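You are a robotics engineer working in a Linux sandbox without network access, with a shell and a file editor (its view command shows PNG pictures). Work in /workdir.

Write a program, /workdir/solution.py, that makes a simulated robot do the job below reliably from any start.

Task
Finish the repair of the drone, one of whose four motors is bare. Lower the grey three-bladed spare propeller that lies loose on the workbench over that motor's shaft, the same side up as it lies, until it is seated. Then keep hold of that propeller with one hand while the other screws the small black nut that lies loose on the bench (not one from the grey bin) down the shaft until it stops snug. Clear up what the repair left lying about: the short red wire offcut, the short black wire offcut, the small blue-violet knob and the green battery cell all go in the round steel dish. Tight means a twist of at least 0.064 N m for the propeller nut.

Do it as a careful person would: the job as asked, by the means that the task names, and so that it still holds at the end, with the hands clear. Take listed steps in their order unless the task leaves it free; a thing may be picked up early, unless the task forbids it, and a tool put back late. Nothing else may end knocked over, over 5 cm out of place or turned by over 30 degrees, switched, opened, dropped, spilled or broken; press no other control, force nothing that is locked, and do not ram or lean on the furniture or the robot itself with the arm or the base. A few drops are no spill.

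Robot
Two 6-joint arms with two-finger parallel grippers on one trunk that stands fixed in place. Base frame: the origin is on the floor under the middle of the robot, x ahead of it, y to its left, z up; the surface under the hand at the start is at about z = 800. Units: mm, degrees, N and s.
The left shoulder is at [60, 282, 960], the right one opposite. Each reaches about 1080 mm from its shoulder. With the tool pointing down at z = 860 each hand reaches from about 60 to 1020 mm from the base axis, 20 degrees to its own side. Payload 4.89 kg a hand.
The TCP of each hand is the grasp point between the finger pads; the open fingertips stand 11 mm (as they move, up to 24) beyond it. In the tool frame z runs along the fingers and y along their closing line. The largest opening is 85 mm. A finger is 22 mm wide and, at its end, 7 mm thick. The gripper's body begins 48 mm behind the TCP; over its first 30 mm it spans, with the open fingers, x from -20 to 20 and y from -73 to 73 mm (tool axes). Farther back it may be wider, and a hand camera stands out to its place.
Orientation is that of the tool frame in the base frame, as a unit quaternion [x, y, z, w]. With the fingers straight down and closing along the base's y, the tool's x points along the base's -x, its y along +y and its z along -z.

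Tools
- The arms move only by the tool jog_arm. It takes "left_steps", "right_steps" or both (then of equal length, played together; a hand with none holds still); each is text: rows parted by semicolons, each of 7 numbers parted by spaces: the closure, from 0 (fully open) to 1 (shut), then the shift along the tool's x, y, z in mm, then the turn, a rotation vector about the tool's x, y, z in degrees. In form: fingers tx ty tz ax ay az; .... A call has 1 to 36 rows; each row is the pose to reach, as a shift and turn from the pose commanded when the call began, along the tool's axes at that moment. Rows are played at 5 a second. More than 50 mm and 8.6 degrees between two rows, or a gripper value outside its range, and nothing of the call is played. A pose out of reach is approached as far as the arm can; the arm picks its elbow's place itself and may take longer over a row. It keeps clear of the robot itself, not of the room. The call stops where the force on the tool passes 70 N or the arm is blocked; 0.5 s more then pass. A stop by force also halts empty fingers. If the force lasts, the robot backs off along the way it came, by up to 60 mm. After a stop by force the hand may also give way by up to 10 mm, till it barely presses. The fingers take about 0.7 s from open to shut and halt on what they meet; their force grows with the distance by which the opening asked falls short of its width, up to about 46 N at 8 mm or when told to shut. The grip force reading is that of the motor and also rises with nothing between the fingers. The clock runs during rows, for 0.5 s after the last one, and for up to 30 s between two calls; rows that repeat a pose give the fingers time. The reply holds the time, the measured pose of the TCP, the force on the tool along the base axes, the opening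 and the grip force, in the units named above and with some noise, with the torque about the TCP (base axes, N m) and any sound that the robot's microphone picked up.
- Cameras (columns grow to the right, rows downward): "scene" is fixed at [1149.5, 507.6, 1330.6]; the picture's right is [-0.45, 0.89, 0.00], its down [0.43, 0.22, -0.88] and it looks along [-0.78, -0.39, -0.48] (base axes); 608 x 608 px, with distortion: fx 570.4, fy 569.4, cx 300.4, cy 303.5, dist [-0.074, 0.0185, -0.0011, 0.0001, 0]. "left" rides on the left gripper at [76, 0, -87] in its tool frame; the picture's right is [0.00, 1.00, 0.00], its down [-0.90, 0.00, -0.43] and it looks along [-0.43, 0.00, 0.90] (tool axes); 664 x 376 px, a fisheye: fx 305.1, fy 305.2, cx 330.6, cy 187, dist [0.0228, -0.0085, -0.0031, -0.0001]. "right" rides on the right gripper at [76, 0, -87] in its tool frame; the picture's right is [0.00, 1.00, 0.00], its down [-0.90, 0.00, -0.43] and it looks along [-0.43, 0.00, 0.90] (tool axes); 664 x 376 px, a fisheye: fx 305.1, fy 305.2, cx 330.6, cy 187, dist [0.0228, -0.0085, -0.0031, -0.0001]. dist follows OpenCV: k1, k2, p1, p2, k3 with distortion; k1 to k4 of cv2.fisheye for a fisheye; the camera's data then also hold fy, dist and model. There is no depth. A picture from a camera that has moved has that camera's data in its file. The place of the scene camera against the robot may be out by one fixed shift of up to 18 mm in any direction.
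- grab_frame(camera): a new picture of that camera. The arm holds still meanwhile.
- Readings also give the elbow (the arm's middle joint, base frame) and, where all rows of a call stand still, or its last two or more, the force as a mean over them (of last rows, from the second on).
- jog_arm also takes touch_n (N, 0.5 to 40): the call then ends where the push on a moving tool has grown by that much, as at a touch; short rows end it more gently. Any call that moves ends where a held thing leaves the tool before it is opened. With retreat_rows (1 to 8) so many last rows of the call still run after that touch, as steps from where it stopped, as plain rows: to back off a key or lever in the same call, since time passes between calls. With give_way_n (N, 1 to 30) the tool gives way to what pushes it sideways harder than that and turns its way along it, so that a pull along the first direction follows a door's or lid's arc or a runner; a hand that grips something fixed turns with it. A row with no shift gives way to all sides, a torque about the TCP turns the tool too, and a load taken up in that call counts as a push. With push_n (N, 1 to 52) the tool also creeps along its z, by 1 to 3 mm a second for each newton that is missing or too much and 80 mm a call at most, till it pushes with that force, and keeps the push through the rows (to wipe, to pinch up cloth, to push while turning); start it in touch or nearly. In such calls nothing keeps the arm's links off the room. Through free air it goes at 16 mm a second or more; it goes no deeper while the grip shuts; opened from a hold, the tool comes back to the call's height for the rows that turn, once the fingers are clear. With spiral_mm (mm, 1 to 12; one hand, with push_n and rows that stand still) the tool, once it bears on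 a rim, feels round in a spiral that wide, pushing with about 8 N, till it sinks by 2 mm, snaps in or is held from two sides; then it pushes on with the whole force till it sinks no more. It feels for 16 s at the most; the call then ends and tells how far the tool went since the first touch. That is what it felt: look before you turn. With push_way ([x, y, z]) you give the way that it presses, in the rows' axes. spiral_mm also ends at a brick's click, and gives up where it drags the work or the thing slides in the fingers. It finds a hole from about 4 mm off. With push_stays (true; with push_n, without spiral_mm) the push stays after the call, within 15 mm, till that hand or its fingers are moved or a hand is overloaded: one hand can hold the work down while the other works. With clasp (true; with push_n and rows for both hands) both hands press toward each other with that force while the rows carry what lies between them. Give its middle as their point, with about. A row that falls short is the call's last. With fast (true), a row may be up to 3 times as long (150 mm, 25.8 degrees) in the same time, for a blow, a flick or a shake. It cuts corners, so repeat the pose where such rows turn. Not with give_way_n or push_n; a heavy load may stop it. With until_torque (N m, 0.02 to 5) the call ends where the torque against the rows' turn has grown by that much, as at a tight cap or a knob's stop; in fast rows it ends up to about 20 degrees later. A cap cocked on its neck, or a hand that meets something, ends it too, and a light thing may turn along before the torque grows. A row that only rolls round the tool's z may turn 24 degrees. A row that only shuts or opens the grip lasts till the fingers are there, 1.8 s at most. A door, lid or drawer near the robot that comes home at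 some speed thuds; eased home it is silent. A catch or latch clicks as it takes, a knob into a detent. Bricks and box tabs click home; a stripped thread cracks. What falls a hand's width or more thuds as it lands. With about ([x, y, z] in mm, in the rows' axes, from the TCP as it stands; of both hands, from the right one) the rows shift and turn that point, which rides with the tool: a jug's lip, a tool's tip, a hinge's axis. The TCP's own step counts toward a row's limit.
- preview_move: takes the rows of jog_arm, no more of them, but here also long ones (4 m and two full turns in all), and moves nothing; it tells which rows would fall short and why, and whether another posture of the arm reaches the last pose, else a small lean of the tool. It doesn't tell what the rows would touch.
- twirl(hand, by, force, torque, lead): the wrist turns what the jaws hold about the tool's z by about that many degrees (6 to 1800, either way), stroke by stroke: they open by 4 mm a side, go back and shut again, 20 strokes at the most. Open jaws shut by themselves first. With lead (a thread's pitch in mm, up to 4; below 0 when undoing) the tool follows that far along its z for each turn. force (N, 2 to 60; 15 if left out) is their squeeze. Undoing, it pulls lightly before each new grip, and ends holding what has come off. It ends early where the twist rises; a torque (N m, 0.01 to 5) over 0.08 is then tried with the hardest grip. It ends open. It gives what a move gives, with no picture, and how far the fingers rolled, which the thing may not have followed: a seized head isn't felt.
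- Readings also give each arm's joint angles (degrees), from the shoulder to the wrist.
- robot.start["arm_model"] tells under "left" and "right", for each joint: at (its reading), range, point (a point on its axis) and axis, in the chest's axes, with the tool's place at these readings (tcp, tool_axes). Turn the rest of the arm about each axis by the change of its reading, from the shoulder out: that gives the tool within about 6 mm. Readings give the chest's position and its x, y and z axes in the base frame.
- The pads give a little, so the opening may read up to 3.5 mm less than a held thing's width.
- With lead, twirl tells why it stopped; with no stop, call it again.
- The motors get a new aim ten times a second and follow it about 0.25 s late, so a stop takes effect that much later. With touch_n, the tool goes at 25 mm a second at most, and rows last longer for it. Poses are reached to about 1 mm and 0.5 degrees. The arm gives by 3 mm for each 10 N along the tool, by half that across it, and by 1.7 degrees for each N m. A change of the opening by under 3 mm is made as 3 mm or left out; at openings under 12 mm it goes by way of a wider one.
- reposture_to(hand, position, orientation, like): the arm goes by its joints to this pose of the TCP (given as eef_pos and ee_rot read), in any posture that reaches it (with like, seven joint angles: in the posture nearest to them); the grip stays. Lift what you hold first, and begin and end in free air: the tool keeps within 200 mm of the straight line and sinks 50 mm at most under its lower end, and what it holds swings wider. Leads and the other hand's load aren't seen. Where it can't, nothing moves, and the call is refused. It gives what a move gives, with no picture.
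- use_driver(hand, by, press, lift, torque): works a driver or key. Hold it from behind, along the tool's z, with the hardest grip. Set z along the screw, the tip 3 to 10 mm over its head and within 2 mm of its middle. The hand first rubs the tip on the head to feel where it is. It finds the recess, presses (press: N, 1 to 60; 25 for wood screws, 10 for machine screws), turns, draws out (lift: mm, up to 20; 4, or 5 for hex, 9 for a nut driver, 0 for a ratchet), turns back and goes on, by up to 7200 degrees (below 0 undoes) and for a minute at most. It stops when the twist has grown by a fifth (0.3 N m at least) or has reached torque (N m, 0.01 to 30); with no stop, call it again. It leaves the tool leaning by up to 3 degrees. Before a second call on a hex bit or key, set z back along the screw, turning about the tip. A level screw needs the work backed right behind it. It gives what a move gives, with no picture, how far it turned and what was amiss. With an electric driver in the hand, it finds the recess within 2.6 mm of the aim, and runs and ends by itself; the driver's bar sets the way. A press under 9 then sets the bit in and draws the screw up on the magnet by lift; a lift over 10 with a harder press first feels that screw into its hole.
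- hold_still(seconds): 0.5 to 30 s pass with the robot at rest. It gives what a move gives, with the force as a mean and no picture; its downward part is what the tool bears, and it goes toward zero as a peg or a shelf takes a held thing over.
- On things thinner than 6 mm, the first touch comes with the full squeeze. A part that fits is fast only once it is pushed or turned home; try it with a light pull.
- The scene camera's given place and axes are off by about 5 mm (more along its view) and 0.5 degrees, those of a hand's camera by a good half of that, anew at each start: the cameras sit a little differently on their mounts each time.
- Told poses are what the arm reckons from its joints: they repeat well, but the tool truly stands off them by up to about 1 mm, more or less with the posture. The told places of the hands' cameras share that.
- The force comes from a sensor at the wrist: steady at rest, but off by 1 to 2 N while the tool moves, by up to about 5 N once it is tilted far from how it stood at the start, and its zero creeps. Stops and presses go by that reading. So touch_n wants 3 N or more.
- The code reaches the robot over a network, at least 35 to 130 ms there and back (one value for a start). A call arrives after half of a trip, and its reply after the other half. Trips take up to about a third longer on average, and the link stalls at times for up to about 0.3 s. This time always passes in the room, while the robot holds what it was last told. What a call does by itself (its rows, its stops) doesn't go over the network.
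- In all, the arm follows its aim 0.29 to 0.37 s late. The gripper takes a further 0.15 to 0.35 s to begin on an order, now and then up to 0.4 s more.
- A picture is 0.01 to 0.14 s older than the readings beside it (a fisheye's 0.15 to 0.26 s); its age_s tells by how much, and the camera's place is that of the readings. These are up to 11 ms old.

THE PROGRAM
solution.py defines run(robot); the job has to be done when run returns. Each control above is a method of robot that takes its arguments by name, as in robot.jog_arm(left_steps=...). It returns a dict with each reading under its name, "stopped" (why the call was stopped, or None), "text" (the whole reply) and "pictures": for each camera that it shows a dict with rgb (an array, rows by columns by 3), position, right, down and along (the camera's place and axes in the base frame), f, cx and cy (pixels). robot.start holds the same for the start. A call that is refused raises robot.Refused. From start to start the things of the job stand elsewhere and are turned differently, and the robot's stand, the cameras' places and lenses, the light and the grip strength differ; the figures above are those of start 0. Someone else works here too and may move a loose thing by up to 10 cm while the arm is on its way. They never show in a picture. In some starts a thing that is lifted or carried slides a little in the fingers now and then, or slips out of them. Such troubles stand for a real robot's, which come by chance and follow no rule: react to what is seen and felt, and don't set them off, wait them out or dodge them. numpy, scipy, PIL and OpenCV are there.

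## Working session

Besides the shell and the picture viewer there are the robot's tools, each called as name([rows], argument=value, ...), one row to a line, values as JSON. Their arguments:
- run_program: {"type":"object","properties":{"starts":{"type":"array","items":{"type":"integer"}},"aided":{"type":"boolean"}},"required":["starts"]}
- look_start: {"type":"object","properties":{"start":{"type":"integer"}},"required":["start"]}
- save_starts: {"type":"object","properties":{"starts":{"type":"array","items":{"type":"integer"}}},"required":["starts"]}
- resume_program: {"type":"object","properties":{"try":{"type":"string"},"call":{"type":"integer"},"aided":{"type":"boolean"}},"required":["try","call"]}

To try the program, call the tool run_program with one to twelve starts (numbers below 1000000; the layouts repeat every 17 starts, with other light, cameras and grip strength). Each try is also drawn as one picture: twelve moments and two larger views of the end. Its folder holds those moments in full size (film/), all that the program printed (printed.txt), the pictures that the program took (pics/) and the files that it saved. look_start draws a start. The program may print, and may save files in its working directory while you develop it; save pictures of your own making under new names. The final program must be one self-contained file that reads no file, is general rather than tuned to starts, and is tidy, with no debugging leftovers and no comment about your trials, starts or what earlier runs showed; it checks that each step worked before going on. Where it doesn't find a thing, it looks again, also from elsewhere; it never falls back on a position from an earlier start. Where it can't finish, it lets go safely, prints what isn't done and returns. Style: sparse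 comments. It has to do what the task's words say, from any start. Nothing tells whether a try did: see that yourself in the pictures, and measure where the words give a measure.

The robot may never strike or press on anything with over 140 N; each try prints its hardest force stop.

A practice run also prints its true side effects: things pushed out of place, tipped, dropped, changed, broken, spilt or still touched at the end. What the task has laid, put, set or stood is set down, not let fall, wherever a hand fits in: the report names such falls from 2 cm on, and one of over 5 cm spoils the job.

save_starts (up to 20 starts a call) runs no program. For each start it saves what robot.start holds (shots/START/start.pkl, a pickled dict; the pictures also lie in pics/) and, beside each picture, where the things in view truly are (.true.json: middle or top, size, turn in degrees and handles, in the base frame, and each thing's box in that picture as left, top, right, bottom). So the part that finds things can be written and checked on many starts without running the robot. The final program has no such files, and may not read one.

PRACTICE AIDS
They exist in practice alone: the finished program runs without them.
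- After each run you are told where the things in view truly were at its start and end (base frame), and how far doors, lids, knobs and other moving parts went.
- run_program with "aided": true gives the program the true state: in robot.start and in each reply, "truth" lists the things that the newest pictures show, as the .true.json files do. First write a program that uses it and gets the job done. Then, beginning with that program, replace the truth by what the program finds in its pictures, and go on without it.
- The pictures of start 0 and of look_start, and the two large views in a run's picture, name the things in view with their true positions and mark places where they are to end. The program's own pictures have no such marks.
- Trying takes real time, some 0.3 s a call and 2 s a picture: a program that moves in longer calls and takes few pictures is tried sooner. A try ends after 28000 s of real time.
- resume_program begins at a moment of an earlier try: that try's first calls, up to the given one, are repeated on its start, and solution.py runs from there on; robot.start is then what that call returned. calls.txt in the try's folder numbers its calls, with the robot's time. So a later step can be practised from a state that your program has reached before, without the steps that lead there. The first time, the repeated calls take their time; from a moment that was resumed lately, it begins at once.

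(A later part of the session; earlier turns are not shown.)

run_program(starts=[4,6,9,10,11,12,13,14,15,16], aided=true)

```text
start 4: the program ran to its end; ended at 655 s after 278 calls; force stops 0; side effects: none; picture: runs/021_start4/film.png
truly, at the start (base frame, mm): drone motor middle [702.0, -23.0, 859.0], turned to 0.0 degrees (shut 0.0, open 360.0); clockwise spare propeller middle [312.0, 356.0, 805.0], turned 143.0 degrees; lithium cell middle [324.0, -94.0, 809.0], turned -18.0 degrees; steel parts dish middle [381.0, -343.0, 815.0], turned -124.0 degrees; control knob middle [419.0, -186.0, 810.0], turned -125.0 degrees; wire offcut middle [392.0, -64.0, 802.0], turned 76.0 degrees; wire offcut middle [485.0, -212.0, 802.0], turned 80.0 degrees; buzzer middle [655.0, -386.0, 846.0], turned 170.0 degrees; thumb stick middle [625.0, -400.0, 851.0], turned to -0.0 degrees (shut -25.0, open 25.0); membrane keypad middle [687.0, -435.0, 848.0], turned 170.0 degrees; joystick module middle [612.0, -394.0, 851.0], turned 67.0 degrees; relay middle [655.0, -428.0, 846.0], turned 170.0 degrees; deep kit box catch middle [585.0, -354.0, 854.0], turned to 90.0 degrees (shut 0.0, open 90.0); red battery lead middle [775.0, -225.0, 913.0]; antistatic packet middle [675.0, -415.0, 834.0], turned 157.0 degrees; sensor packet middle [698.0, -364.0, 828.0], turned 157.0 degrees
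truly, at the end (base frame, mm): drone motor middle [702.0, -21.0, 859.0], turned to -169.6 degrees (shut 0.0, open 360.0); clockwise spare propeller middle [693.0, -34.0, 873.0], turned -58.0 degrees; lithium cell middle [402.0, -344.0, 823.0], turned -180.0 degrees; steel parts dish middle [381.0, -343.0, 815.0], turned -124.0 degrees; control knob middle [351.0, -344.0, 824.0], turned 166.0 degrees; wire offcut middle [371.0, -319.0, 816.0], turned -79.0 degrees; wire offcut middle [371.0, -365.0, 816.0], turned -102.0 degrees; deep kit box catch middle [551.0, -435.0, 854.0], turned to 90.0 degrees (shut 0.0, open 90.0); servo plug middle [566.0, -438.0, 857.0], turned 167.0 degrees; servo lead middle [613.0, -486.0, 863.0]; plastic cell tub middle [535.0, 525.0, 818.0], turned -176.0 degrees; deep kit box catch middle [585.0, -354.0, 854.0], turned to 90.0 degrees (shut 0.0, open 90.0); joystick module middle [612.0, -394.0, 851.0], turned 67.0 degrees; servo horn middle [637.0, -491.0, 866.0], turned to -0.0 degrees (shut -90.0, open 90.0); thumb stick middle [625.0, -400.0, 851.0], turned to -0.0 degrees (shut -25.0, open 25.0); throttle stick middle [626.0, 356.0, 858.0], turned to -28.0 degrees (shut -28.0, open 28.0)
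truly, parts that move: drone motor turns from 0 (shut) to 360 (open) degrees: 0 at the start, -169.6 to 0 on the way, -169.6 at the end; thumb stick turns from -25 (shut) to 25 (open) degrees: -0 at the start, -0 to -0 on the way, -0 at the end; deep kit box catch turns from 0 (shut) to 90 (open) degrees: 90 at the start, 90 to 90 on the way, 90 at the end; deep kit box catch turns from 0 (shut) to 90 (open) degrees: 90 at the start, 90 to 90 on the way, 90 at the end; deep kit box catch turns from 0 (shut) to 90 (open) degrees: 90 at the start, 90 to 90 on the way, 90 at the end; servo horn turns from -90 (shut) to 90 (open) degrees: -0 at the start, -0 to -0 on the way, -0 at the end; throttle stick turns from -28 (shut) to 28 (open) degrees: -28 at the start, -28 to -28 on the way, -28 at the end; pitch stick turns from -28 (shut) to 28 (open) degrees: 0 at the start, 0 to 0 on the way, 0 at the end
[134] put the red wire in the dish: it slipped out of the fingers
[155] put the red wire in the dish: it slipped out of the fingers
[248] put the cell in the dish: it slipped out of the fingers
[278] real 1614 cpu 71 clock 655.3

start 6: the program ran to its end; ended at 635 s after 255 calls; force stops 0; side effects: none; picture: runs/021_start6/film.png
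truly, at the start (base frame, mm): drone motor middle [752.0, 27.0, 859.0], turned to 0.0 degrees (shut 0.0, open 360.0); clockwise spare propeller middle [482.0, 403.0, 805.0], turned 145.0 degrees; lithium cell middle [412.0, -44.0, 809.0], turned -48.0 degrees; steel parts dish middle [496.0, -175.0, 815.0], turned -172.0 degrees; control knob middle [495.0, -71.0, 810.0], turned -171.0 degrees; wire offcut middle [536.0, 64.0, 802.0], turned -89.0 degrees; wire offcut middle [568.0, -59.0, 802.0], turned -43.0 degrees; pitch stick middle [688.0, 314.0, 861.0], turned to 0.0 degrees (shut -28.0, open 28.0); throttle stick middle [676.0, 406.0, 858.0], turned to -28.0 degrees (shut -28.0, open 28.0); radio power switch middle [684.0, 364.0, 846.0], slid to -0.0 (shut 0.0, open 8.0); arming switch middle [721.0, 422.0, 858.0], turned to -0.0 degrees (shut 0.0, open 40.0); radio transmitter middle [690.0, 360.0, 821.0], turned -90.0 degrees; glass fuse middle [596.0, 250.0, 802.0], turned -90.0 degrees; propeller nut middle [701.0, -160.0, 879.0], turned 180.0 degrees; anticlockwise propeller middle [692.0, -147.0, 873.0], turned 180.0 degrees; deep kit box catch middle [635.0, -304.0, 854.0], turned to 90.0 degrees (shut 0.0, open 90.0)
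truly, at the end (base frame, mm): drone motor middle [752.0, 28.0, 859.0], turned to 1.9 degrees (shut 0.0, open 360.0); clockwise spare propeller middle [743.0, 15.0, 873.0], turned -58.0 degrees; lithium cell middle [412.0, -44.0, 809.0], turned -48.0 degrees; steel parts dish middle [496.0, -175.0, 815.0], turned -172.0 degrees; control knob middle [471.0, -174.0, 824.0], turned 164.0 degrees; wire offcut middle [491.0, -152.0, 816.0], turned -79.0 degrees; wire offcut middle [491.0, -196.0, 816.0], turned -102.0 degrees; deep kit box catch middle [601.0, -385.0, 854.0], turned to 90.0 degrees (shut 0.0, open 90.0); servo lead middle [663.0, -436.0, 863.0]; supply power button middle [540.0, -646.0, 829.0], slid to -0.0 (shut 0.0, open 3.0); plastic cell tub middle [585.0, 575.0, 818.0], turned -176.0 degrees; voltage knob middle [483.0, -728.0, 884.0], turned to 0.0 degrees (shut 0.0, open 270.0); deep kit box catch middle [635.0, -304.0, 854.0], turned to 90.0 degrees (shut 0.0, open 90.0); throttle stick middle [676.0, 406.0, 858.0], turned to -28.0 degrees (shut -28.0, open 28.0); output button middle [521.0, -679.0, 829.0], slid to -0.0 (shut 0.0, open 3.0); servo middle [693.0, -439.0, 851.0], turned 173.0 degrees
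truly, parts that move: drone motor turns from 0 (shut) to 360 (open) degrees: 0 at the start, 0 to 2.2 on the way, 1.9 at the end; pitch stick turns from -28 (shut) to 28 (open) degrees: 0 at the start, 0 to 0 on the way, 0 at the end; throttle stick turns from -28 (shut) to 28 (open) degrees: -28 at the start, -28 to -28 on the way, -28 at the end; radio power switch slides from 0 (shut) to 8 (open) mm: -0 at the start, -0 to -0 on the way, -0 at the end; arming switch turns from 0 (shut) to 40 (open) degrees: -0 at the start, -0 to -0 on the way, -0 at the end; deep kit box catch turns from 0 (shut) to 90 (open) degrees: 90 at the start, 90 to 90 on the way, 90 at the end; deep kit box catch turns from 0 (shut) to 90 (open) degrees: 90 at the start, 90 to 90 on the way, 90 at the end; supply power button slides from 0 (shut) to 3 (open) mm: -0 at the start, -0 to -0 on the way, -0 at the end
[198] put the cell in the dish: it has been moved
[209] put the cell in the dish: it has been moved
[220] put the cell in the dish: it has been moved
[231] put the cell in the dish: it has been moved
[242] put the cell in the dish: it has been moved
[253] put the cell in the dish: it has been moved
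[254] NOT DONE: put the cell in the dish
[255] real 1543 cpu 74 clock 635.3

start 9: the program ran to its end; ended at 670 s after 256 calls; force stops 0; side effects: none; picture: runs/021_start9/film.png
truly, at the start (base frame, mm): drone motor middle [702.0, -23.0, 859.0], turned to 0.0 degrees (shut 0.0, open 360.0); clockwise spare propeller middle [348.0, 300.0, 805.0], turned -59.0 degrees; lithium cell middle [393.0, -114.0, 809.0], turned -74.0 degrees; steel parts dish middle [432.0, -298.0, 815.0], turned 149.0 degrees; control knob middle [453.0, -179.0, 810.0], turned -148.0 degrees; wire offcut middle [445.0, -61.0, 802.0], turned -166.0 degrees; wire offcut middle [484.0, -96.0, 802.0], turned 165.0 degrees; propeller nut middle [651.0, -210.0, 879.0], turned 180.0 degrees; anticlockwise propeller middle [642.0, -197.0, 873.0], turned 180.0 degrees; deep kit box catch middle [585.0, -354.0, 854.0], turned to 90.0 degrees (shut 0.0, open 90.0); pitch stick middle [638.0, 264.0, 861.0], turned to 0.0 degrees (shut -28.0, open 28.0); drone motor middle [651.0, -210.0, 859.0], turned to -0.0 degrees (shut 0.0, open 360.0); joystick module middle [612.0, -394.0, 851.0], turned 67.0 degrees; glass fuse middle [546.0, 200.0, 802.0], turned -90.0 degrees; masking tape middle [440.0, 120.0, 812.0], turned 180.0 degrees; deep kit box catch middle [551.0, -435.0, 854.0], turned to 90.0 degrees (shut 0.0, open 90.0)
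truly, at the end (base frame, mm): drone motor middle [702.0, -22.0, 859.0], turned to -137.1 degrees (shut 0.0, open 360.0); clockwise spare propeller middle [718.0, -25.0, 873.0], turned 57.0 degrees; lithium cell middle [455.0, -298.0, 823.0], turned -180.0 degrees; steel parts dish middle [432.0, -298.0, 815.0], turned 149.0 degrees; control knob middle [403.0, -299.0, 824.0], turned -172.0 degrees; wire offcut middle [420.0, -254.0, 816.0], turned -172.0 degrees; wire offcut middle [423.0, -323.0, 816.0], turned -102.0 degrees; deep kit box catch middle [551.0, -435.0, 854.0], turned to 90.0 degrees (shut 0.0, open 90.0); servo plug middle [566.0, -438.0, 857.0], turned 167.0 degrees; plastic cell tub middle [535.0, 525.0, 818.0], turned -176.0 degrees; servo lead middle [613.0, -486.0, 863.0]; deep kit box catch middle [585.0, -354.0, 854.0], turned to 90.0 degrees (shut 0.0, open 90.0); joystick module middle [612.0, -394.0, 851.0], turned 67.0 degrees; thumb stick middle [625.0, -400.0, 851.0], turned to -0.0 degrees (shut -25.0, open 25.0); throttle stick middle [626.0, 356.0, 858.0], turned to -28.0 degrees (shut -28.0, open 28.0); servo middle [643.0, -489.0, 851.0], turned 173.0 degrees
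truly, parts that move: drone motor turns from 0 (shut) to 360 (open) degrees: 0 at the start, 0 to 0.7 on the way, 0.7 at the end; deep kit box catch turns from 0 (shut) to 90 (open) degrees: 90 at the start, 90 to 90 on the way, 90 at the end; pitch stick turns from -28 (shut) to 28 (open) degrees: 0 at the start, 0 to 0 on the way, 0 at the end; drone motor turns from 0 (shut) to 360 (open) degrees: -0 at the start, -0 to -0 on the way, 0 at the end; deep kit box catch turns from 0 (shut) to 90 (open) degrees: 90 at the start, 90 to 90 on the way, 90 at the end; drone motor turns from 0 (shut) to 360 (open) degrees: 0 at the start, -137.1 to 0 on the way, -137.1 at the end; servo horn turns from -90 (shut) to 90 (open) degrees: -0 at the start, -0 to -0 on the way, -0 at the end; thumb stick turns from -25 (shut) to 25 (open) degrees: -0 at the start, -0 to -0 on the way, -0 at the end
[42] fit the propeller: the left hand did not get there (out of reach)
[52] fit the propeller: the left hand did not get there (out of reach)
[62] fit the propeller: the left hand did not get there (out of reach)
[161] put the red wire in the dish: it slipped out of the fingers
[227] put the cell in the dish: it slipped out of the fingers
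[256] real 1681 cpu 99 clock 669.5

start 10: the program ran to its end; ended at 562 s after 235 calls; force stops 0; side effects: none; picture: runs/021_start10/film.png
truly, at the start (base frame, mm): drone motor middle [752.0, 27.0, 859.0], turned to 0.0 degrees (shut 0.0, open 360.0); clockwise spare propeller middle [382.0, 385.0, 805.0], turned -139.0 degrees; lithium cell middle [300.0, -107.0, 809.0], turned -94.0 degrees; steel parts dish middle [409.0, -256.0, 815.0], turned -71.0 degrees; control knob middle [415.0, -110.0, 810.0], turned 25.0 degrees; wire offcut middle [508.0, -18.0, 802.0], turned -84.0 degrees; wire offcut middle [570.0, -207.0, 802.0], turned 47.0 degrees; deep kit box catch middle [635.0, -304.0, 854.0], turned to 90.0 degrees (shut 0.0, open 90.0); propeller nut middle [701.0, -160.0, 879.0], turned 180.0 degrees; anticlockwise propeller middle [692.0, -147.0, 873.0], turned 180.0 degrees; joystick module middle [662.0, -344.0, 851.0], turned 67.0 degrees; thumb stick middle [675.0, -350.0, 851.0], turned to -0.0 degrees (shut -25.0, open 25.0); servo plug middle [616.0, -388.0, 857.0], turned 167.0 degrees; deep kit box catch middle [601.0, -385.0, 854.0], turned to 90.0 degrees (shut 0.0, open 90.0); drone motor middle [701.0, -160.0, 859.0], turned to -0.0 degrees (shut 0.0, open 360.0); buzzer middle [705.0, -336.0, 846.0], turned 170.0 degrees
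truly, at the end (base frame, mm): drone motor middle [752.0, 27.0, 859.0], turned to -0.8 degrees (shut 0.0, open 360.0); clockwise spare propeller middle [768.0, 28.0, 873.0], turned 67.0 degrees; lithium cell middle [300.0, -107.0, 809.0], turned -94.0 degrees; steel parts dish middle [409.0, -256.0, 815.0], turned -71.0 degrees; control knob middle [379.0, -257.0, 824.0], turned -46.0 degrees; wire offcut middle [403.0, -234.0, 816.0], turned 79.0 degrees; wire offcut middle [399.0, -280.0, 816.0], turned -101.0 degrees; deep kit box catch middle [601.0, -385.0, 854.0], turned to 90.0 degrees (shut 0.0, open 90.0); servo plug middle [616.0, -388.0, 857.0], turned 167.0 degrees; servo lead middle [663.0, -436.0, 863.0]; supply power button middle [540.0, -646.0, 829.0], slid to -0.0 (shut 0.0, open 3.0); plastic cell tub middle [585.0, 575.0, 818.0], turned -176.0 degrees; voltage knob middle [483.0, -728.0, 884.0], turned to 0.0 degrees (shut 0.0, open 270.0); throttle stick middle [676.0, 406.0, 858.0], turned to -28.0 degrees (shut -28.0, open 28.0); deep kit box catch middle [635.0, -304.0, 854.0], turned to 90.0 degrees (shut 0.0, open 90.0); output button middle [521.0, -679.0, 829.0], slid to -0.0 (shut 0.0, open 3.0)
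truly, parts that move: drone motor turns from 0 (shut) to 360 (open) degrees: 0 at the start, -1.3 to 0 on the way, -0.8 at the end; deep kit box catch turns from 0 (shut) to 90 (open) degrees: 90 at the start, 90 to 90 on the way, 90 at the end; thumb stick turns from -25 (shut) to 25 (open) degrees: -0 at the start, -0 to -0 on the way, -0 at the end; deep kit box catch turns from 0 (shut) to 90 (open) degrees: 90 at the start, 90 to 90 on the way, 90 at the end; drone motor turns from 0 (shut) to 360 (open) degrees: -0 at the start, -0 to -0 on the way, 0 at the end; drone motor turns from 0 (shut) to 360 (open) degrees: 0 at the start, -0.8 to 0 on the way, -0.8 at the end; supply power button slides from 0 (shut) to 3 (open) mm: -0 at the start, -0 to -0 on the way, -0 at the end; voltage knob turns from 0 (shut) to 270 (open) degrees: 0 at the start, 0 to 0 on the way, 0 at the end
[218] put the cell in the dish: the right hand did not get there (out of reach)
[221] put the cell in the dish: the right hand did not get there (out of reach)
[224] put the cell in the dish: the right hand did not get there (out of reach)
[227] put the cell in the dish: the right hand did not get there (out of reach)
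[230] put the cell in the dish: the right hand did not get there (out of reach)
[233] put the cell in the dish: the right hand did not get there (out of reach)
[233] NOT DONE: put the cell in the dish
[235] real 1417 cpu 67 clock 561.8

start 11: the program ran to its end; ended at 538 s after 211 calls; force stops 0; side effects: none; picture: runs/021_start11/film.png
truly, at the start (base frame, mm): drone motor middle [752.0, 27.0, 859.0], turned to 0.0 degrees (shut 0.0, open 360.0); clockwise spare propeller middle [366.0, 348.0, 805.0], turned 151.0 degrees; lithium cell middle [427.0, -88.0, 809.0], turned -58.0 degrees; steel parts dish middle [498.0, -249.0, 815.0], turned -178.0 degrees; control knob middle [609.0, -26.0, 810.0], turned -72.0 degrees; wire offcut middle [570.0, 58.0, 802.0], turned -172.0 degrees; wire offcut middle [654.0, -70.0, 802.0], turned -86.0 degrees; pitch stick middle [688.0, 314.0, 861.0], turned to 0.0 degrees (shut -28.0, open 28.0); radio power switch middle [684.0, 364.0, 846.0], slid to -0.0 (shut 0.0, open 8.0); throttle stick middle [676.0, 406.0, 858.0], turned to -28.0 degrees (shut -28.0, open 28.0); glass fuse middle [596.0, 250.0, 802.0], turned -90.0 degrees; deep kit box catch middle [635.0, -304.0, 854.0], turned to 90.0 degrees (shut 0.0, open 90.0); radio transmitter middle [690.0, 360.0, 821.0], turned -90.0 degrees; propeller nut middle [701.0, -160.0, 879.0], turned 180.0 degrees; anticlockwise propeller middle [692.0, -147.0, 873.0], turned 180.0 degrees; arming switch middle [721.0, 422.0, 858.0], turned to -0.0 degrees (shut 0.0, open 40.0)
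truly, at the end (base frame, mm): drone motor middle [752.0, 27.0, 859.0], turned to 2.3 degrees (shut 0.0, open 360.0); clockwise spare propeller middle [744.0, 41.0, 873.0], turned -176.0 degrees; lithium cell middle [508.0, -248.0, 823.0], turned 0.0 degrees; steel parts dish middle [498.0, -249.0, 815.0], turned -178.0 degrees; control knob middle [469.0, -249.0, 824.0], turned -111.0 degrees; wire offcut middle [489.0, -227.0, 816.0], turned -79.0 degrees; wire offcut middle [488.0, -271.0, 816.0], turned -101.0 degrees; deep kit box catch middle [601.0, -385.0, 854.0], turned to 90.0 degrees (shut 0.0, open 90.0); servo plug middle [616.0, -388.0, 857.0], turned 167.0 degrees; servo lead middle [663.0, -436.0, 863.0]; plastic cell tub middle [585.0, 575.0, 818.0], turned -176.0 degrees; supply power button middle [540.0, -646.0, 829.0], slid to -0.0 (shut 0.0, open 3.0); voltage knob middle [483.0, -728.0, 884.0], turned to 0.0 degrees (shut 0.0, open 270.0); throttle stick middle [676.0, 406.0, 858.0], turned to -28.0 degrees (shut -28.0, open 28.0); deep kit box catch middle [635.0, -304.0, 854.0], turned to 90.0 degrees (shut 0.0, open 90.0); output button middle [521.0, -679.0, 829.0], slid to -0.0 (shut 0.0, open 3.0)
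truly, parts that move: drone motor turns from 0 (shut) to 360 (open) degrees: 0 at the start, 0 to 2.6 on the way, 2.3 at the end; pitch stick turns from -28 (shut) to 28 (open) degrees: 0 at the start, 0 to 0 on the way, 0 at the end; radio power switch slides from 0 (shut) to 8 (open) mm: -0 at the start, -0 to -0 on the way, -0 at the end; throttle stick turns from -28 (shut) to 28 (open) degrees: -28 at the start, -28 to -28 on the way, -28 at the end; deep kit box catch turns from 0 (shut) to 90 (open) degrees: 90 at the start, 90 to 90 on the way, 90 at the end; arming switch turns from 0 (shut) to 40 (open) degrees: -0 at the start, -0 to -0 on the way, -0 at the end; deep kit box catch turns from 0 (shut) to 90 (open) degrees: 90 at the start, 90 to 90 on the way, 90 at the end; supply power button slides from 0 (shut) to 3 (open) mm: -0 at the start, -0 to -0 on the way, -0 at the end
[211] real 1374 cpu 62 clock 538.2

start 12: the program ran to its end; ended at 548 s after 213 calls; force stops 0; side effects: none; picture: runs/021_start12/film.png
truly, at the start (base frame, mm): drone motor middle [702.0, 27.0, 859.0], turned to 0.0 degrees (shut 0.0, open 360.0); clockwise spare propeller middle [372.0, 435.0, 805.0], turned 158.0 degrees; lithium cell middle [309.0, -16.0, 809.0], turned -27.0 degrees; steel parts dish middle [396.0, -252.0, 815.0], turned -165.0 degrees; control knob middle [474.0, -70.0, 810.0], turned 121.0 degrees; wire offcut middle [413.0, 20.0, 802.0], turned -130.0 degrees; wire offcut middle [533.0, -40.0, 802.0], turned 57.0 degrees; pitch stick middle [638.0, 314.0, 861.0], turned to 0.0 degrees (shut -28.0, open 28.0); propeller nut middle [651.0, -160.0, 879.0], turned 180.0 degrees; radio power switch middle [634.0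, 364.0, 846.0], slid to -0.0 (shut 0.0, open 8.0); throttle stick middle [626.0, 406.0, 858.0], turned to -28.0 degrees (shut -28.0, open 28.0); anticlockwise propeller middle [642.0, -147.0, 873.0], turned 180.0 degrees; drone motor middle [651.0, -160.0, 859.0], turned to -0.0 degrees (shut 0.0, open 360.0); arming switch middle [671.0, 422.0, 858.0], turned to -0.0 degrees (shut 0.0, open 40.0); radio transmitter middle [640.0, 360.0, 821.0], turned -90.0 degrees; deep kit box catch middle [585.0, -304.0, 854.0], turned to 90.0 degrees (shut 0.0, open 90.0)
truly, at the end (base frame, mm): drone motor middle [702.0, 28.0, 859.0], turned to -221.5 degrees (shut 0.0, open 360.0); clockwise spare propeller middle [694.0, 14.0, 873.0], turned -53.0 degrees; lithium cell middle [413.0, -251.0, 823.0], turned 0.0 degrees; steel parts dish middle [396.0, -252.0, 815.0], turned -165.0 degrees; control knob middle [366.0, -252.0, 824.0], turned 48.0 degrees; wire offcut middle [390.0, -230.0, 816.0], turned 80.0 degrees; wire offcut middle [386.0, -273.0, 816.0], turned -101.0 degrees; deep kit box catch middle [551.0, -385.0, 854.0], turned to 90.0 degrees (shut 0.0, open 90.0); servo plug middle [566.0, -388.0, 857.0], turned 167.0 degrees; servo lead middle [613.0, -436.0, 863.0]; servo horn middle [637.0, -441.0, 866.0], turned to -0.0 degrees (shut -90.0, open 90.0); throttle stick middle [626.0, 406.0, 858.0], turned to -28.0 degrees (shut -28.0, open 28.0); plastic cell tub middle [535.0, 575.0, 818.0], turned -176.0 degrees; deep kit box catch middle [585.0, -304.0, 854.0], turned to 90.0 degrees (shut 0.0, open 90.0); supply power button middle [490.0, -646.0, 829.0], slid to -0.0 (shut 0.0, open 3.0); joystick module middle [612.0, -344.0, 851.0], turned 67.0 degrees
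truly, parts that move: drone motor turns from 0 (shut) to 360 (open) degrees: 0 at the start, 0 to 0.3 on the way, 0.2 at the end; pitch stick turns from -28 (shut) to 28 (open) degrees: 0 at the start, 0 to 0 on the way, 0 at the end; radio power switch slides from 0 (shut) to 8 (open) mm: -0 at the start, -0 to -0 on the way, -0 at the end; throttle stick turns from -28 (shut) to 28 (open) degrees: -28 at the start, -28 to -28 on the way, -28 at the end; drone motor turns from 0 (shut) to 360 (open) degrees: -0 at the start, -0 to -0 on the way, 0 at the end; arming switch turns from 0 (shut) to 40 (open) degrees: -0 at the start, -0 to -0 on the way, -0 at the end; deep kit box catch turns from 0 (shut) to 90 (open) degrees: 90 at the start, 90 to 90 on the way, 90 at the end; drone motor turns from 0 (shut) to 360 (open) degrees: 0 at the start, -222.7 to 0 on the way, -221.5 at the end
[213] real 1405 cpu 61 clock 548.4

start 13: the program ran to its end; ended at 557 s after 227 calls; force stops 0; side effects: none; picture: runs/021_start13/film.png
truly, at the start (base frame, mm): drone motor middle [802.0, 27.0, 859.0], turned to 0.0 degrees (shut 0.0, open 360.0); clockwise spare propeller middle [514.0, 403.0, 805.0], turned -54.0 degrees; lithium cell middle [432.0, -88.0, 809.0], turned -129.0 degrees; steel parts dish middle [471.0, -312.0, 815.0], turned 11.0 degrees; control knob middle [572.0, -90.0, 810.0], turned 21.0 degrees; wire offcut middle [451.0, 18.0, 802.0], turned -137.0 degrees; wire offcut middle [647.0, -115.0, 802.0], turned -38.0 degrees; deep kit box catch middle [686.0, -304.0, 854.0], turned to 90.0 degrees (shut 0.0, open 90.0); anticlockwise propeller middle [742.0, -147.0, 873.0], turned -180.0 degrees; masking tape middle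 [540.0, 170.0, 812.0], turned -180.0 degrees; drone motor middle [751.0, -160.0, 859.0], turned to -0.0 degrees (shut 0.0, open 360.0); deep kit box catch middle [651.0, -384.0, 854.0], turned to 90.0 degrees (shut 0.0, open 90.0); servo plug middle [666.0, -388.0, 857.0], turned 167.0 degrees; joystick module middle [712.0, -344.0, 851.0], turned 67.0 degrees; sensor board middle [731.0, -288.0, 833.0], turned -113.0 degrees; thumb stick middle [725.0, -350.0, 851.0], turned to -0.0 degrees (shut -25.0, open 25.0)
truly, at the end (base frame, mm): drone motor middle [802.0, 28.0, 859.0], turned to -0.3 degrees (shut 0.0, open 360.0); clockwise spare propeller middle [794.0, 42.0, 873.0], turned -176.0 degrees; lithium cell middle [483.0, -312.0, 823.0], turned 180.0 degrees; steel parts dish middle [471.0, -312.0, 815.0], turned 11.0 degrees; control knob middle [442.0, -310.0, 824.0], turned -15.0 degrees; wire offcut middle [465.0, -289.0, 816.0], turned 79.0 degrees; wire offcut middle [465.0, -331.0, 816.0], turned 102.0 degrees; deep kit box catch middle [651.0, -384.0, 854.0], turned to 90.0 degrees (shut 0.0, open 90.0); servo plug middle [666.0, -388.0, 857.0], turned 167.0 degrees; voltage knob middle [533.0, -727.0, 884.0], turned to 0.0 degrees (shut 0.0, open 270.0); marker pen middle [380.0, -710.0, 809.0], turned -100.0 degrees; plastic cell tub middle [635.0, 575.0, 818.0], turned -176.0 degrees; output button middle [571.0, -679.0, 829.0], slid to -0.0 (shut 0.0, open 3.0); servo lead middle [713.0, -436.0, 863.0]; nut driver middle [480.0, 681.0, 812.0], turned -90.0 degrees; deep kit box catch middle [686.0, -304.0, 854.0], turned to 90.0 degrees (shut 0.0, open 90.0)
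truly, parts that move: drone motor turns from 0 (shut) to 360 (open) degrees: 0 at the start, -1.6 to 0.6 on the way, 0.5 at the end; deep kit box catch turns from 0 (shut) to 90 (open) degrees: 90 at the start, 90 to 90 on the way, 90 at the end; drone motor turns from 0 (shut) to 360 (open) degrees: -0 at the start, -0 to -0 on the way, 0 at the end; deep kit box catch turns from 0 (shut) to 90 (open) degrees: 90 at the start, 90 to 90 on the way, 90 at the end; thumb stick turns from -25 (shut) to 25 (open) degrees: -0 at the start, -0 to -0 on the way, -0 at the end; drone motor turns from 0 (shut) to 360 (open) degrees: 0 at the start, -0.9 to 0 on the way, -0.3 at the end; deep kit box catch turns from 0 (shut) to 90 (open) degrees: 90 at the start, 90 to 90 on the way, 90 at the end; voltage knob turns from 0 (shut) to 270 (open) degrees: 0 at the start, 0 to 0 on the way, 0 at the end
[227] real 1441 cpu 60 clock 557.2

start 14: the program ran to its end; ended at 591 s after 225 calls; force stops 0; side effects: none; picture: runs/021_start14/film.png
truly, at the start (base frame, mm): drone motor middle [702.0, -23.0, 859.0], turned to 0.0 degrees (shut 0.0, open 360.0); clockwise spare propeller middle [452.0, 335.0, 805.0], turned -114.0 degrees; lithium cell middle [298.0, -173.0, 809.0], turned 155.0 degrees; steel parts dish middle [403.0, -358.0, 815.0], turned 127.0 degrees; control knob middle [508.0, -137.0, 810.0], turned 173.0 degrees; wire offcut middle [484.0, -46.0, 802.0], turned 75.0 degrees; wire offcut middle [562.0, -238.0, 802.0], turned 19.0 degrees; deep kit box catch middle [586.0, -354.0, 854.0], turned to 90.0 degrees (shut 0.0, open 90.0); joystick module middle [612.0, -394.0, 851.0], turned 67.0 degrees; thumb stick middle [625.0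, -400.0, 851.0], turned to -0.0 degrees (shut -25.0, open 25.0); servo plug middle [566.0, -438.0, 857.0], turned 167.0 degrees; deep kit box catch middle [551.0, -434.0, 854.0], turned to 90.0 degrees (shut 0.0, open 90.0); propeller nut middle [651.0, -210.0, 879.0], turned -180.0 degrees; buzzer middle [656.0, -386.0, 846.0], turned 170.0 degrees; sensor board middle [631.0, -338.0, 833.0], turned -113.0 degrees; anticlockwise propeller middle [642.0, -197.0, 873.0], turned -180.0 degrees
truly, at the end (base frame, mm): drone motor middle [714.0, -30.0, 859.0], turned to 3.3 degrees (shut 0.0, open 360.0); clockwise spare propeller middle [730.0, -31.0, 873.0], turned 65.0 degrees; lithium cell middle [428.0, -359.0, 823.0], turned -180.0 degrees; steel parts dish middle [403.0, -358.0, 815.0], turned 127.0 degrees; control knob middle [375.0, -360.0, 824.0], turned 109.0 degrees; wire offcut middle [395.0, -338.0, 816.0], turned -78.0 degrees; wire offcut middle [396.0, -382.0, 816.0], turned -101.0 degrees; deep kit box catch middle [551.0, -434.0, 854.0], turned to 90.0 degrees (shut 0.0, open 90.0); servo plug middle [566.0, -438.0, 857.0], turned 167.0 degrees; servo lead middle [613.0, -486.0, 863.0]; deep kit box catch middle [586.0, -354.0, 854.0], turned to 90.0 degrees (shut 0.0, open 90.0); plastic cell tub middle [535.0, 525.0, 818.0], turned -176.0 degrees; joystick module middle [612.0, -394.0, 851.0], turned 67.0 degrees; thumb stick middle [625.0, -400.0, 851.0], turned to -0.0 degrees (shut -25.0, open 25.0); throttle stick middle [626.0, 356.0, 858.0], turned to -28.0 degrees (shut -28.0, open 28.0); servo middle [643.0, -489.0, 851.0], turned 173.0 degrees
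truly, parts that move: drone motor turns from 0 (shut) to 360 (open) degrees: 0 at the start, 0 to 3.7 on the way, 3.3 at the end; deep kit box catch turns from 0 (shut) to 90 (open) degrees: 90 at the start, 90 to 90 on the way, 90 at the end; thumb stick turns from -25 (shut) to 25 (open) degrees: -0 at the start, -0 to -0 on the way, -0 at the end; deep kit box catch turns from 0 (shut) to 90 (open) degrees: 90 at the start, 90 to 90 on the way, 90 at the end; pitch stick turns from -28 (shut) to 28 (open) degrees: 0 at the start, 0 to 0 on the way, 0 at the end; deep kit box catch turns from 0 (shut) to 90 (open) degrees: 90 at the start, 90 to 90 on the way, 90 at the end; radio power switch slides from 0 (shut) to 8 (open) mm: -0 at the start, -0 to -0 on the way, -0 at the end; throttle stick turns from -28 (shut) to 28 (open) degrees: -28 at the start, -28 to -28 on the way, -28 at the end
[225] real 1514 cpu 61 clock 590.8

start 15: the program ran to its end; ended at 563 s after 227 calls; force stops 0; side effects: none; picture: runs/021_start15/film.png
truly, at the start (base frame, mm): drone motor middle [702.0, 27.0, 859.0], turned to 0.0 degrees (shut 0.0, open 360.0); clockwise spare propeller middle [347.0, 356.0, 805.0], turned -95.0 degrees; lithium cell middle [320.0, -147.0, 809.0], turned -4.0 degrees; steel parts dish middle [447.0, -347.0, 815.0], turned -15.0 degrees; control knob middle [393.0, -155.0, 810.0], turned -54.0 degrees; wire offcut middle [500.0, -84.0, 802.0], turned 159.0 degrees; wire offcut middle [532.0, -199.0, 802.0], turned 89.0 degrees; pitch stick middle [638.0, 314.0, 861.0], turned to 0.0 degrees (shut -28.0, open 28.0); radio power switch middle [634.0, 364.0, 846.0], slid to -0.0 (shut 0.0, open 8.0); throttle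 stick middle [626.0, 406.0, 858.0], turned to -28.0 degrees (shut -28.0, open 28.0); deep kit box catch middle [585.0, -304.0, 854.0], turned to 90.0 degrees (shut 0.0, open 90.0); glass fuse middle [546.0, 250.0, 802.0], turned -90.0 degrees; deep kit box catch middle [551.0, -385.0, 854.0], turned to 90.0 degrees (shut 0.0, open 90.0); test probe middle [666.0, 171.0, 805.0], turned 174.0 degrees; servo plug middle [566.0, -388.0, 857.0], turned 167.0 degrees; radio transmitter middle [640.0, 360.0, 821.0], turned -90.0 degrees
truly, at the end (base frame, mm): drone motor middle [702.0, 28.0, 859.0], turned to 0.6 degrees (shut 0.0, open 360.0); clockwise spare propeller middle [718.0, 28.0, 873.0], turned 66.0 degrees; lithium cell middle [467.0, -347.0, 823.0], turned 0.0 degrees; steel parts dish middle [447.0, -347.0, 815.0], turned -15.0 degrees; control knob middle [417.0, -346.0, 824.0], turned -100.0 degrees; wire offcut middle [437.0, -323.0, 816.0], turned -76.0 degrees; wire offcut middle [441.0, -369.0, 816.0], turned 78.0 degrees; deep kit box catch middle [551.0, -385.0, 854.0], turned to 90.0 degrees (shut 0.0, open 90.0); servo plug middle [566.0, -388.0, 857.0], turned 167.0 degrees; servo lead middle [613.0, -436.0, 863.0]; throttle stick middle [626.0, 406.0, 858.0], turned to -28.0 degrees (shut -28.0, open 28.0); deep kit box catch middle [585.0, -304.0, 854.0], turned to 90.0 degrees (shut 0.0, open 90.0); joystick module middle [612.0, -344.0, 851.0], turned 67.0 degrees; supply power button middle [490.0, -646.0, 829.0], slid to -0.0 (shut 0.0, open 3.0); servo middle [643.0, -439.0, 851.0], turned 173.0 degrees; thumb stick middle [625.0, -350.0, 851.0], turned to -0.0 degrees (shut -25.0, open 25.0)
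truly, parts that move: drone motor turns from 0 (shut) to 360 (open) degrees: 0 at the start, 0 to 1.8 on the way, 0.6 at the end; pitch stick turns from -28 (shut) to 28 (open) degrees: 0 at the start, 0 to 0 on the way, 0 at the end; radio power switch slides from 0 (shut) to 8 (open) mm: -0 at the start, -0 to -0 on the way, -0 at the end; throttle stick turns from -28 (shut) to 28 (open) degrees: -28 at the start, -28 to -28 on the way, -28 at the end; deep kit box catch turns from 0 (shut) to 90 (open) degrees: 90 at the start, 90 to 90 on the way, 90 at the end; deep kit box catch turns from 0 (shut) to 90 (open) degrees: 90 at the start, 90 to 90 on the way, 90 at the end; deep kit box catch turns from 0 (shut) to 90 (open) degrees: 90 at the start, 90 to 90 on the way, 90 at the end; servo horn turns from -90 (shut) to 90 (open) degrees: -0 at the start, -0 to -0 on the way, -0 at the end
[177] put the knob in the dish: the fingers did not close on it
[227] real 1421 cpu 63 clock 562.6

start 16: the program ran to its end; ended at 1029 s after 359 calls; force stops 0; side effects: none; picture: runs/021_start16/film.png
truly, at the start (base frame, mm): drone motor middle [752.0, 77.0, 859.0], turned to 0.0 degrees (shut 0.0, open 360.0); clockwise spare propeller middle [467.0, 433.0, 805.0], turned -83.0 degrees; lithium cell middle [410.0, -88.0, 809.0], turned -166.0 degrees; steel parts dish middle [444.0, -211.0, 815.0], turned 95.0 degrees; control knob middle [532.0, -61.0, 810.0], turned 159.0 degrees; wire offcut middle [470.0, 26.0, 802.0], turned 161.0 degrees; wire offcut middle [580.0, 9.0, 802.0], turned 168.0 degrees; deep kit box catch middle [635.0, -254.0, 854.0], turned to 90.0 degrees (shut 0.0, open 90.0); servo plug middle [616.0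, -338.0, 857.0], turned 167.0 degrees; deep kit box catch middle [601.0, -335.0, 854.0], turned to 90.0 degrees (shut 0.0, open 90.0); joystick module middle [662.0, -294.0, 851.0], turned 67.0 degrees; thumb stick middle [675.0, -300.0, 851.0], turned to -0.0 degrees (shut -25.0, open 25.0); servo lead middle [663.0, -386.0, 863.0]; buzzer middle [706.0, -286.0, 846.0], turned 170.0 degrees; servo horn middle [687.0, -391.0, 866.0], turned to -0.0 degrees (shut -90.0, open 90.0); relay middle [705.0, -328.0, 846.0], turned 170.0 degrees
truly, at the end (base frame, mm): drone motor middle [753.0, 78.0, 859.0], turned to -97.7 degrees (shut 0.0, open 360.0); clockwise spare propeller middle [769.0, 78.0, 873.0], turned 65.0 degrees; lithium cell middle [469.0, -211.0, 823.0], turned 180.0 degrees; steel parts dish middle [444.0, -211.0, 815.0], turned 95.0 degrees; control knob middle [415.0, -211.0, 824.0], turned 89.0 degrees; wire offcut middle [440.0, -187.0, 816.0], turned 79.0 degrees; wire offcut middle [440.0, -231.0, 816.0], turned 102.0 degrees; voltage knob middle [483.0, -678.0, 884.0], turned to 0.0 degrees (shut 0.0, open 270.0); supply power button middle [540.0, -596.0, 829.0], slid to -0.0 (shut 0.0, open 3.0); deep kit box catch middle [601.0, -335.0, 854.0], turned to 90.0 degrees (shut 0.0, open 90.0); output button middle [521.0, -629.0, 829.0], slid to -0.0 (shut 0.0, open 3.0); servo plug middle [616.0, -338.0, 857.0], turned 167.0 degrees; servo lead middle [663.0, -386.0, 863.0]; marker pen middle [330.0, -660.0, 809.0], turned -100.0 degrees; bench power supply middle [561.0, -670.0, 864.0], turned -120.0 degrees; throttle stick middle [676.0, 456.0, 858.0], turned to -28.0 degrees (shut -28.0, open 28.0)
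truly, parts that move: drone motor turns from 0 (shut) to 360 (open) degrees: 0 at the start, -101.4 to 0 on the way, -97.7 at the end; deep kit box catch turns from 0 (shut) to 90 (open) degrees: 90 at the start, 90 to 90 on the way, 90 at the end; deep kit box catch turns from 0 (shut) to 90 (open) degrees: 90 at the start, 90 to 90 on the way, 90 at the end; thumb stick turns from -25 (shut) to 25 (open) degrees: -0 at the start, -0 to -0 on the way, -0 at the end; servo horn turns from -90 (shut) to 90 (open) degrees: -0 at the start, -0 to -0 on the way, -0 at the end; voltage knob turns from 0 (shut) to 270 (open) degrees: 0 at the start, 0 to 0 on the way, 0 at the end; pitch stick turns from -28 (shut) to 28 (open) degrees: 0 at the start, 0 to 0 on the way, 0 at the end; supply power button slides from 0 (shut) to 3 (open) mm: -0 at the start, -0 to -0 on the way, -0 at the end
[101] screw down the nut: the grip shut on nothing
[156] screw down the nut: the nut does not get tight
[188] screw down the nut: the left hand did not get there (out of reach)
[212] screw down the nut: the left hand did not get there (out of reach)
[223] screw down the nut: the grip shut on nothing
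[254] screw down the nut: the left hand did not get there (out of reach)
[255] NOT DONE: screw down the nut
[359] real 2951 cpu 84 clock 1028.7
```

```bash
cd /workdir; cat > dev/lg.sh <<'E'
# usage: lg.sh run from to
awk -v a=$2 -v b=$3 '{n=substr($1,2)+0; if(n>=a&&n<=b)print}' /workdir/runs/$1/log.txt | grep -v "find_spokes\|crowding" | sed "s/the force on the tool changed.*/TOUCH/; s/stopped in row [0-9]* (\(left\|right\) hand)://; s/{'touch_n': \([0-9]*\)}/t\1/; s/{'by': 1080.*0.8}/twirl/; s/; the commanded.*//" | cut -c1-${4:-190}
E
sh dev/lg.sh 021_start16 50 160
```

```text
[50 109s]   l  [744.1, 124.0, 921.8] F [1.7, 0.9, -1.1] op 13.3
[51 109s] TRUTH [('propeller', 761, 123, 899, 67.0, 1), ('eller nut', 570, 50, 803, 180.0, 0)]
[51 109s] find_hub () -> S([744.7  124.27 901.9 ] a0 s0.72)
[51 109s] aim_hub () -> [-9.78 -0.58 17.33]
[52 112s]   l  [751.9, 77.3, 919.6] F [1.9, 1.3, -1.1] op 13.3
[53 114s]   l  [751.8, 77.0, 915.7] F [1.9, 0.7, -1.3] op 13.3
[54 115s]   l  [750.9, 77.9, 915.5] F [2.0, 1.1, -1.2] op 13.3
[55 117s]   l  [752.0, 78.2, 915.5] F [2.0, 0.8, -1.4] op 13.3
[56 119s]   l  [751.3, 77.2, 915.0] F [2.0, 1.2, -0.9] op 13.3
[57 121s]   l t6 [751.5, 77.3, 911.5] F [2.5, 0.9, -0.4] op 13.3  TOUCH
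[58 123s]   l {'push_n': 8} [751.5, 77.3, 911.4] F [1.0, 1.2, 8.1] op 13.3
[59 139s]   l {'push_n': 8, 'spiral_mm': 3} [750.5, 78.3, 897.6] F [1.6, 1.2, -0.1] op 12.7 the left tool went since the first touch: [-1.0, 1.1, -14.0]  it sank and bears again, or is held 
[59 139s] lower_onto_shaft () -> True
[60 140s]   l  [750.5, 78.3, 897.6] F [1.6, 1.1, 4.9] op 12.7
[61 141s]   l  [750.5, 78.3, 897.5] F [1.1, 1.1, 8.5] op 12.7
[62 142s]   l  [750.6, 78.4, 897.4] F [0.5, 1.2, 14.0] op 12.7
[63 144s]   l  [750.6, 78.5, 897.4] F [0.1, 1.3, 17.8] op 12.7
[64 145s]   l  [750.5, 78.6, 897.3] F [-1.0, 1.2, 23.1] op 12.7
[65 146s]   l  [750.1, 78.7, 896.2] F [-1.7, 1.7, 26.7] op 12.7 heard: snap
[66 147s]   l  [750.4, 78.6, 896.3] F [-0.8, 2.9, 3.1] op 12.7
[67 149s]   l  [750.3, 78.6, 896.3] F [1.9, 1.5, -1.2] op 25.7
[71 155s] TRUTH [('propeller', 767, 78, 873, 69.0, 0), ('eller nut', 700, -110, 879, -180.0, 0), ('propeller', 692, -97, 873, -180.0, 0)]
[73 157s] find_rotor () -> S([751.89  77.86 873.  ] a89 s0.39)
[73 157s] find_shaft_top () -> S([751.82  78.06 884.5 ] a0 s0.56)
[73 157s] find_shaft_top () -> S([750.72  78.51 884.5 ] a0 s0.51)
[73 157s] attempt (fit the propeller,propeller) -> True
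[80 172s] agreed (nut) -> S([570.25  50.47 802.  ] a44 s3.00)
[80 172s] roomiest () -> ([570.25  50.47 827.29],yaw-9/lean0)
[82 178s]   l  [570.3, 50.0, 877.1] F [0.2, 0.4, 0.2] op 19.5
[84 181s]   l t8 [570.5, 50.5, 835.3] F [0.4, 0.3, 0.4] op 19.5
[85 183s]   l t8 [570.4, 50.5, 830.7] F [0.1, 0.3, 0.4] op 19.5
[86 184s]   l t6 [570.5, 50.4, 828.0] F [0.3, 0.4, 0.4] op 19.5
[87 186s]   l  [570.5, 50.4, 828.0] F [0.2, 0.5, 0.5] op 8.1
[88 188s]   l  [569.4, 50.2, 872.4] F [0.4, 0.4, -0.3] op 8.1
[92 198s]   r  [665.0, 20.7, 897.2] F [1.1, 2.7, 0.1] op 40.3
[93 200s]   r  [687.9, 43.8, 873.6] F [1.0, 3.1, -0.1] op 40.3
[94 202s]   r  [688.0, 43.8, 873.6] F [1.1, 3.3, 0.0] op 15.5
[97 204s] TRUTH [('propeller', 767, 78, 873, 68.0, 0), ('eller nut', 751, 77, 925, 124.0, 1)]
[97 204s] find_shaft_top () -> S([750.85  78.53 884.5 ] a0 s0.51)
[97 204s] nut_in_fingers () -> (-0.10,0.66)
[97 204s] aim_nut () -> [-0.1  0.  28. ]
[98 206s]   l  [750.6, 78.8, 919.3] F [0.2, 0.1, 0.2] op 8.1
[99 208s]   l  [751.0, 79.1, 915.6] F [0.4, 0.4, 0.4] op 8.1
[100 211s]   l t6 [751.5, 78.1, 908.1] F [1.4, -0.7, -3.7] op 8.1  TOUCH
[100 211s] lower_onto_shaft () -> True
[101 231s]   l twirl [750.2, 79.4, 911.1] F [0.1, 0.2, 0.1] op 0.0 fingers rolled: 110.0 strokes: 2 stopped: the grip shut on nothing
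[101 231s] PRINT screw down the nut: the grip shut on nothing
[103 234s]   r  [688.0, 43.7, 873.5] F [0.8, 2.9, 0.0] op 40.0
[109 243s] find_rotor () -> S([751.13  78.12 873.  ] a89 s0.39)
[109 243s] find_shaft_top () -> S([751.26  78.45 884.5 ] a0 s0.57)
[109 243s] find_shaft_top () -> S([750.77  78.7  884.5 ] a0 s0.50)
[111 250s]   l  [751.3, 78.9, 915.6] F [0.3, 0.4, 0.3] op 19.5
[112 252s]   l t6 [750.9, 78.6, 904.4] F [0.3, 0.5, 0.2] op 19.5
[113 253s]   l  [750.9, 78.6, 904.5] F [0.1, 0.4, 0.2] op 4.3
[114 255s]   l  [750.9, 78.6, 904.5] F [0.6, 0.4, 0.1] op 16.1
[114 255s] nut_is_on_shaft () -> False
[117 258s] TRUTH [('eller nut', 570, 42, 803, 23.0, 180)]
[122 267s] agreed (nut) -> S([569.98  42.92 802.  ] a41 s3.00)
[122 267s] roomiest () -> ([569.98  42.92 827.29],yaw-85/lean0)
[124 272s]   l  [570.0, 43.1, 877.2] F [0.6, 0.3, 0.1] op 19.5
[126 275s]   l t8 [569.5, 43.1, 834.9] F [0.1, 0.3, 0.5] op 19.5
[127 277s]   l t8 [570.3, 42.6, 831.2] F [0.1, 0.3, -0.1] op 19.5
[128 278s]   l t6 [570.4, 42.7, 827.6] F [0.0, 0.4, 0.0] op 19.5
[129 280s]   l  [570.4, 42.7, 827.6] F [0.0, 0.4, 0.0] op 9.3
[130 282s]   l  [569.6, 43.0, 872.0] F [0.1, 0.2, -0.4] op 9.3
[134 291s]   r  [665.2, 21.6, 898.5] F [0.9, 3.1, -0.1] op 40.0
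[135 293s]   r  [687.4, 43.8, 873.5] F [0.6, 2.7, -0.1] op 40.0
[136 295s]   r  [687.4, 43.8, 873.5] F [0.8, 2.6, 0.0] op 15.5
[139 298s] TRUTH [('eller nut', 750, 79, 926, 60.0, 179)]
[139 298s] find_shaft_top () -> S([750.94  78.65 884.5 ] a0 s0.53)
[139 298s] nut_in_fingers () -> (-2.10,0.68)
[139 298s] aim_nut () -> [-2.1  0.  27.6]
[140 300s]   l  [749.9, 80.8, 919.6] F [0.2, 0.2, 0.4] op 9.3
[141 302s]   l  [750.0, 80.4, 914.8] F [0.4, 0.4, 0.2] op 9.3
[142 304s]   l t6 [750.0, 80.4, 910.0] F [0.6, 0.0, 1.2] op 9.3  TOUCH
[143 306s]   l {'push_n': 8} [750.4, 80.2, 909.7] F [0.1, 0.4, 7.7] op 9.3
[144 311s]   l {'push_n': 8, 'spiral_mm': 3} [750.8, 78.0, 902.2] F [0.5, 0.5, 1.3] op 9.3 the left tool went since the first touch: [0.3, -2.1, -7.6]  it sank and bears again, or is held fr
[144 311s] lower_onto_shaft () -> True
[145 375s]   l twirl [750.4, 78.2, 903.2] F [0.4, 0.4, -0.8] op 14.9 fingers rolled: 1010.0 strokes: 7
[146 376s]   l  [750.3, 78.2, 904.8] F [0.4, 0.3, -0.6] op 14.9
[147 438s]   l twirl [751.1, 78.5, 905.0] F [0.6, 0.2, -0.5] op 14.3 fingers rolled: 720.0 strokes: 5
[148 439s]   l  [750.5, 77.6, 903.5] F [0.6, 0.3, -0.2] op 14.3
[149 502s]   l twirl [751.3, 77.9, 904.3] F [0.5, 0.4, -0.9] op 15.2 fingers rolled: 900.0 strokes: 6
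[150 503s]   l  [750.4, 78.5, 902.4] F [0.4, 0.6, -0.5] op 15.2
[151 565s]   l twirl [750.9, 78.2, 903.0] F [0.3, 0.2, -0.7] op 14.9 fingers rolled: 900.0 strokes: 6
[152 566s]   l  [750.9, 78.2, 903.0] F [0.3, 0.4, -0.7] op 14.9
[153 629s]   l twirl [751.3, 78.8, 904.5] F [0.2, 0.1, -0.9] op 15.2 fingers rolled: 900.0 strokes: 6
[154 630s]   l  [750.7, 77.9, 902.6] F [0.4, 0.2, -0.9] op 15.2
[155 694s]   l twirl [751.7, 79.0, 903.2] F [0.6, 0.3, -1.2] op 14.9 fingers rolled: 900.0 strokes: 6
[156 695s]   l  [751.0, 78.1, 902.2] F [0.7, 0.3, -0.8] op 14.9
[156 695s] PRINT screw down the nut: the nut does not get tight
[158 698s]   r  [687.2, 43.4, 873.4] F [0.6, 2.8, -0.4] op 39.7
```

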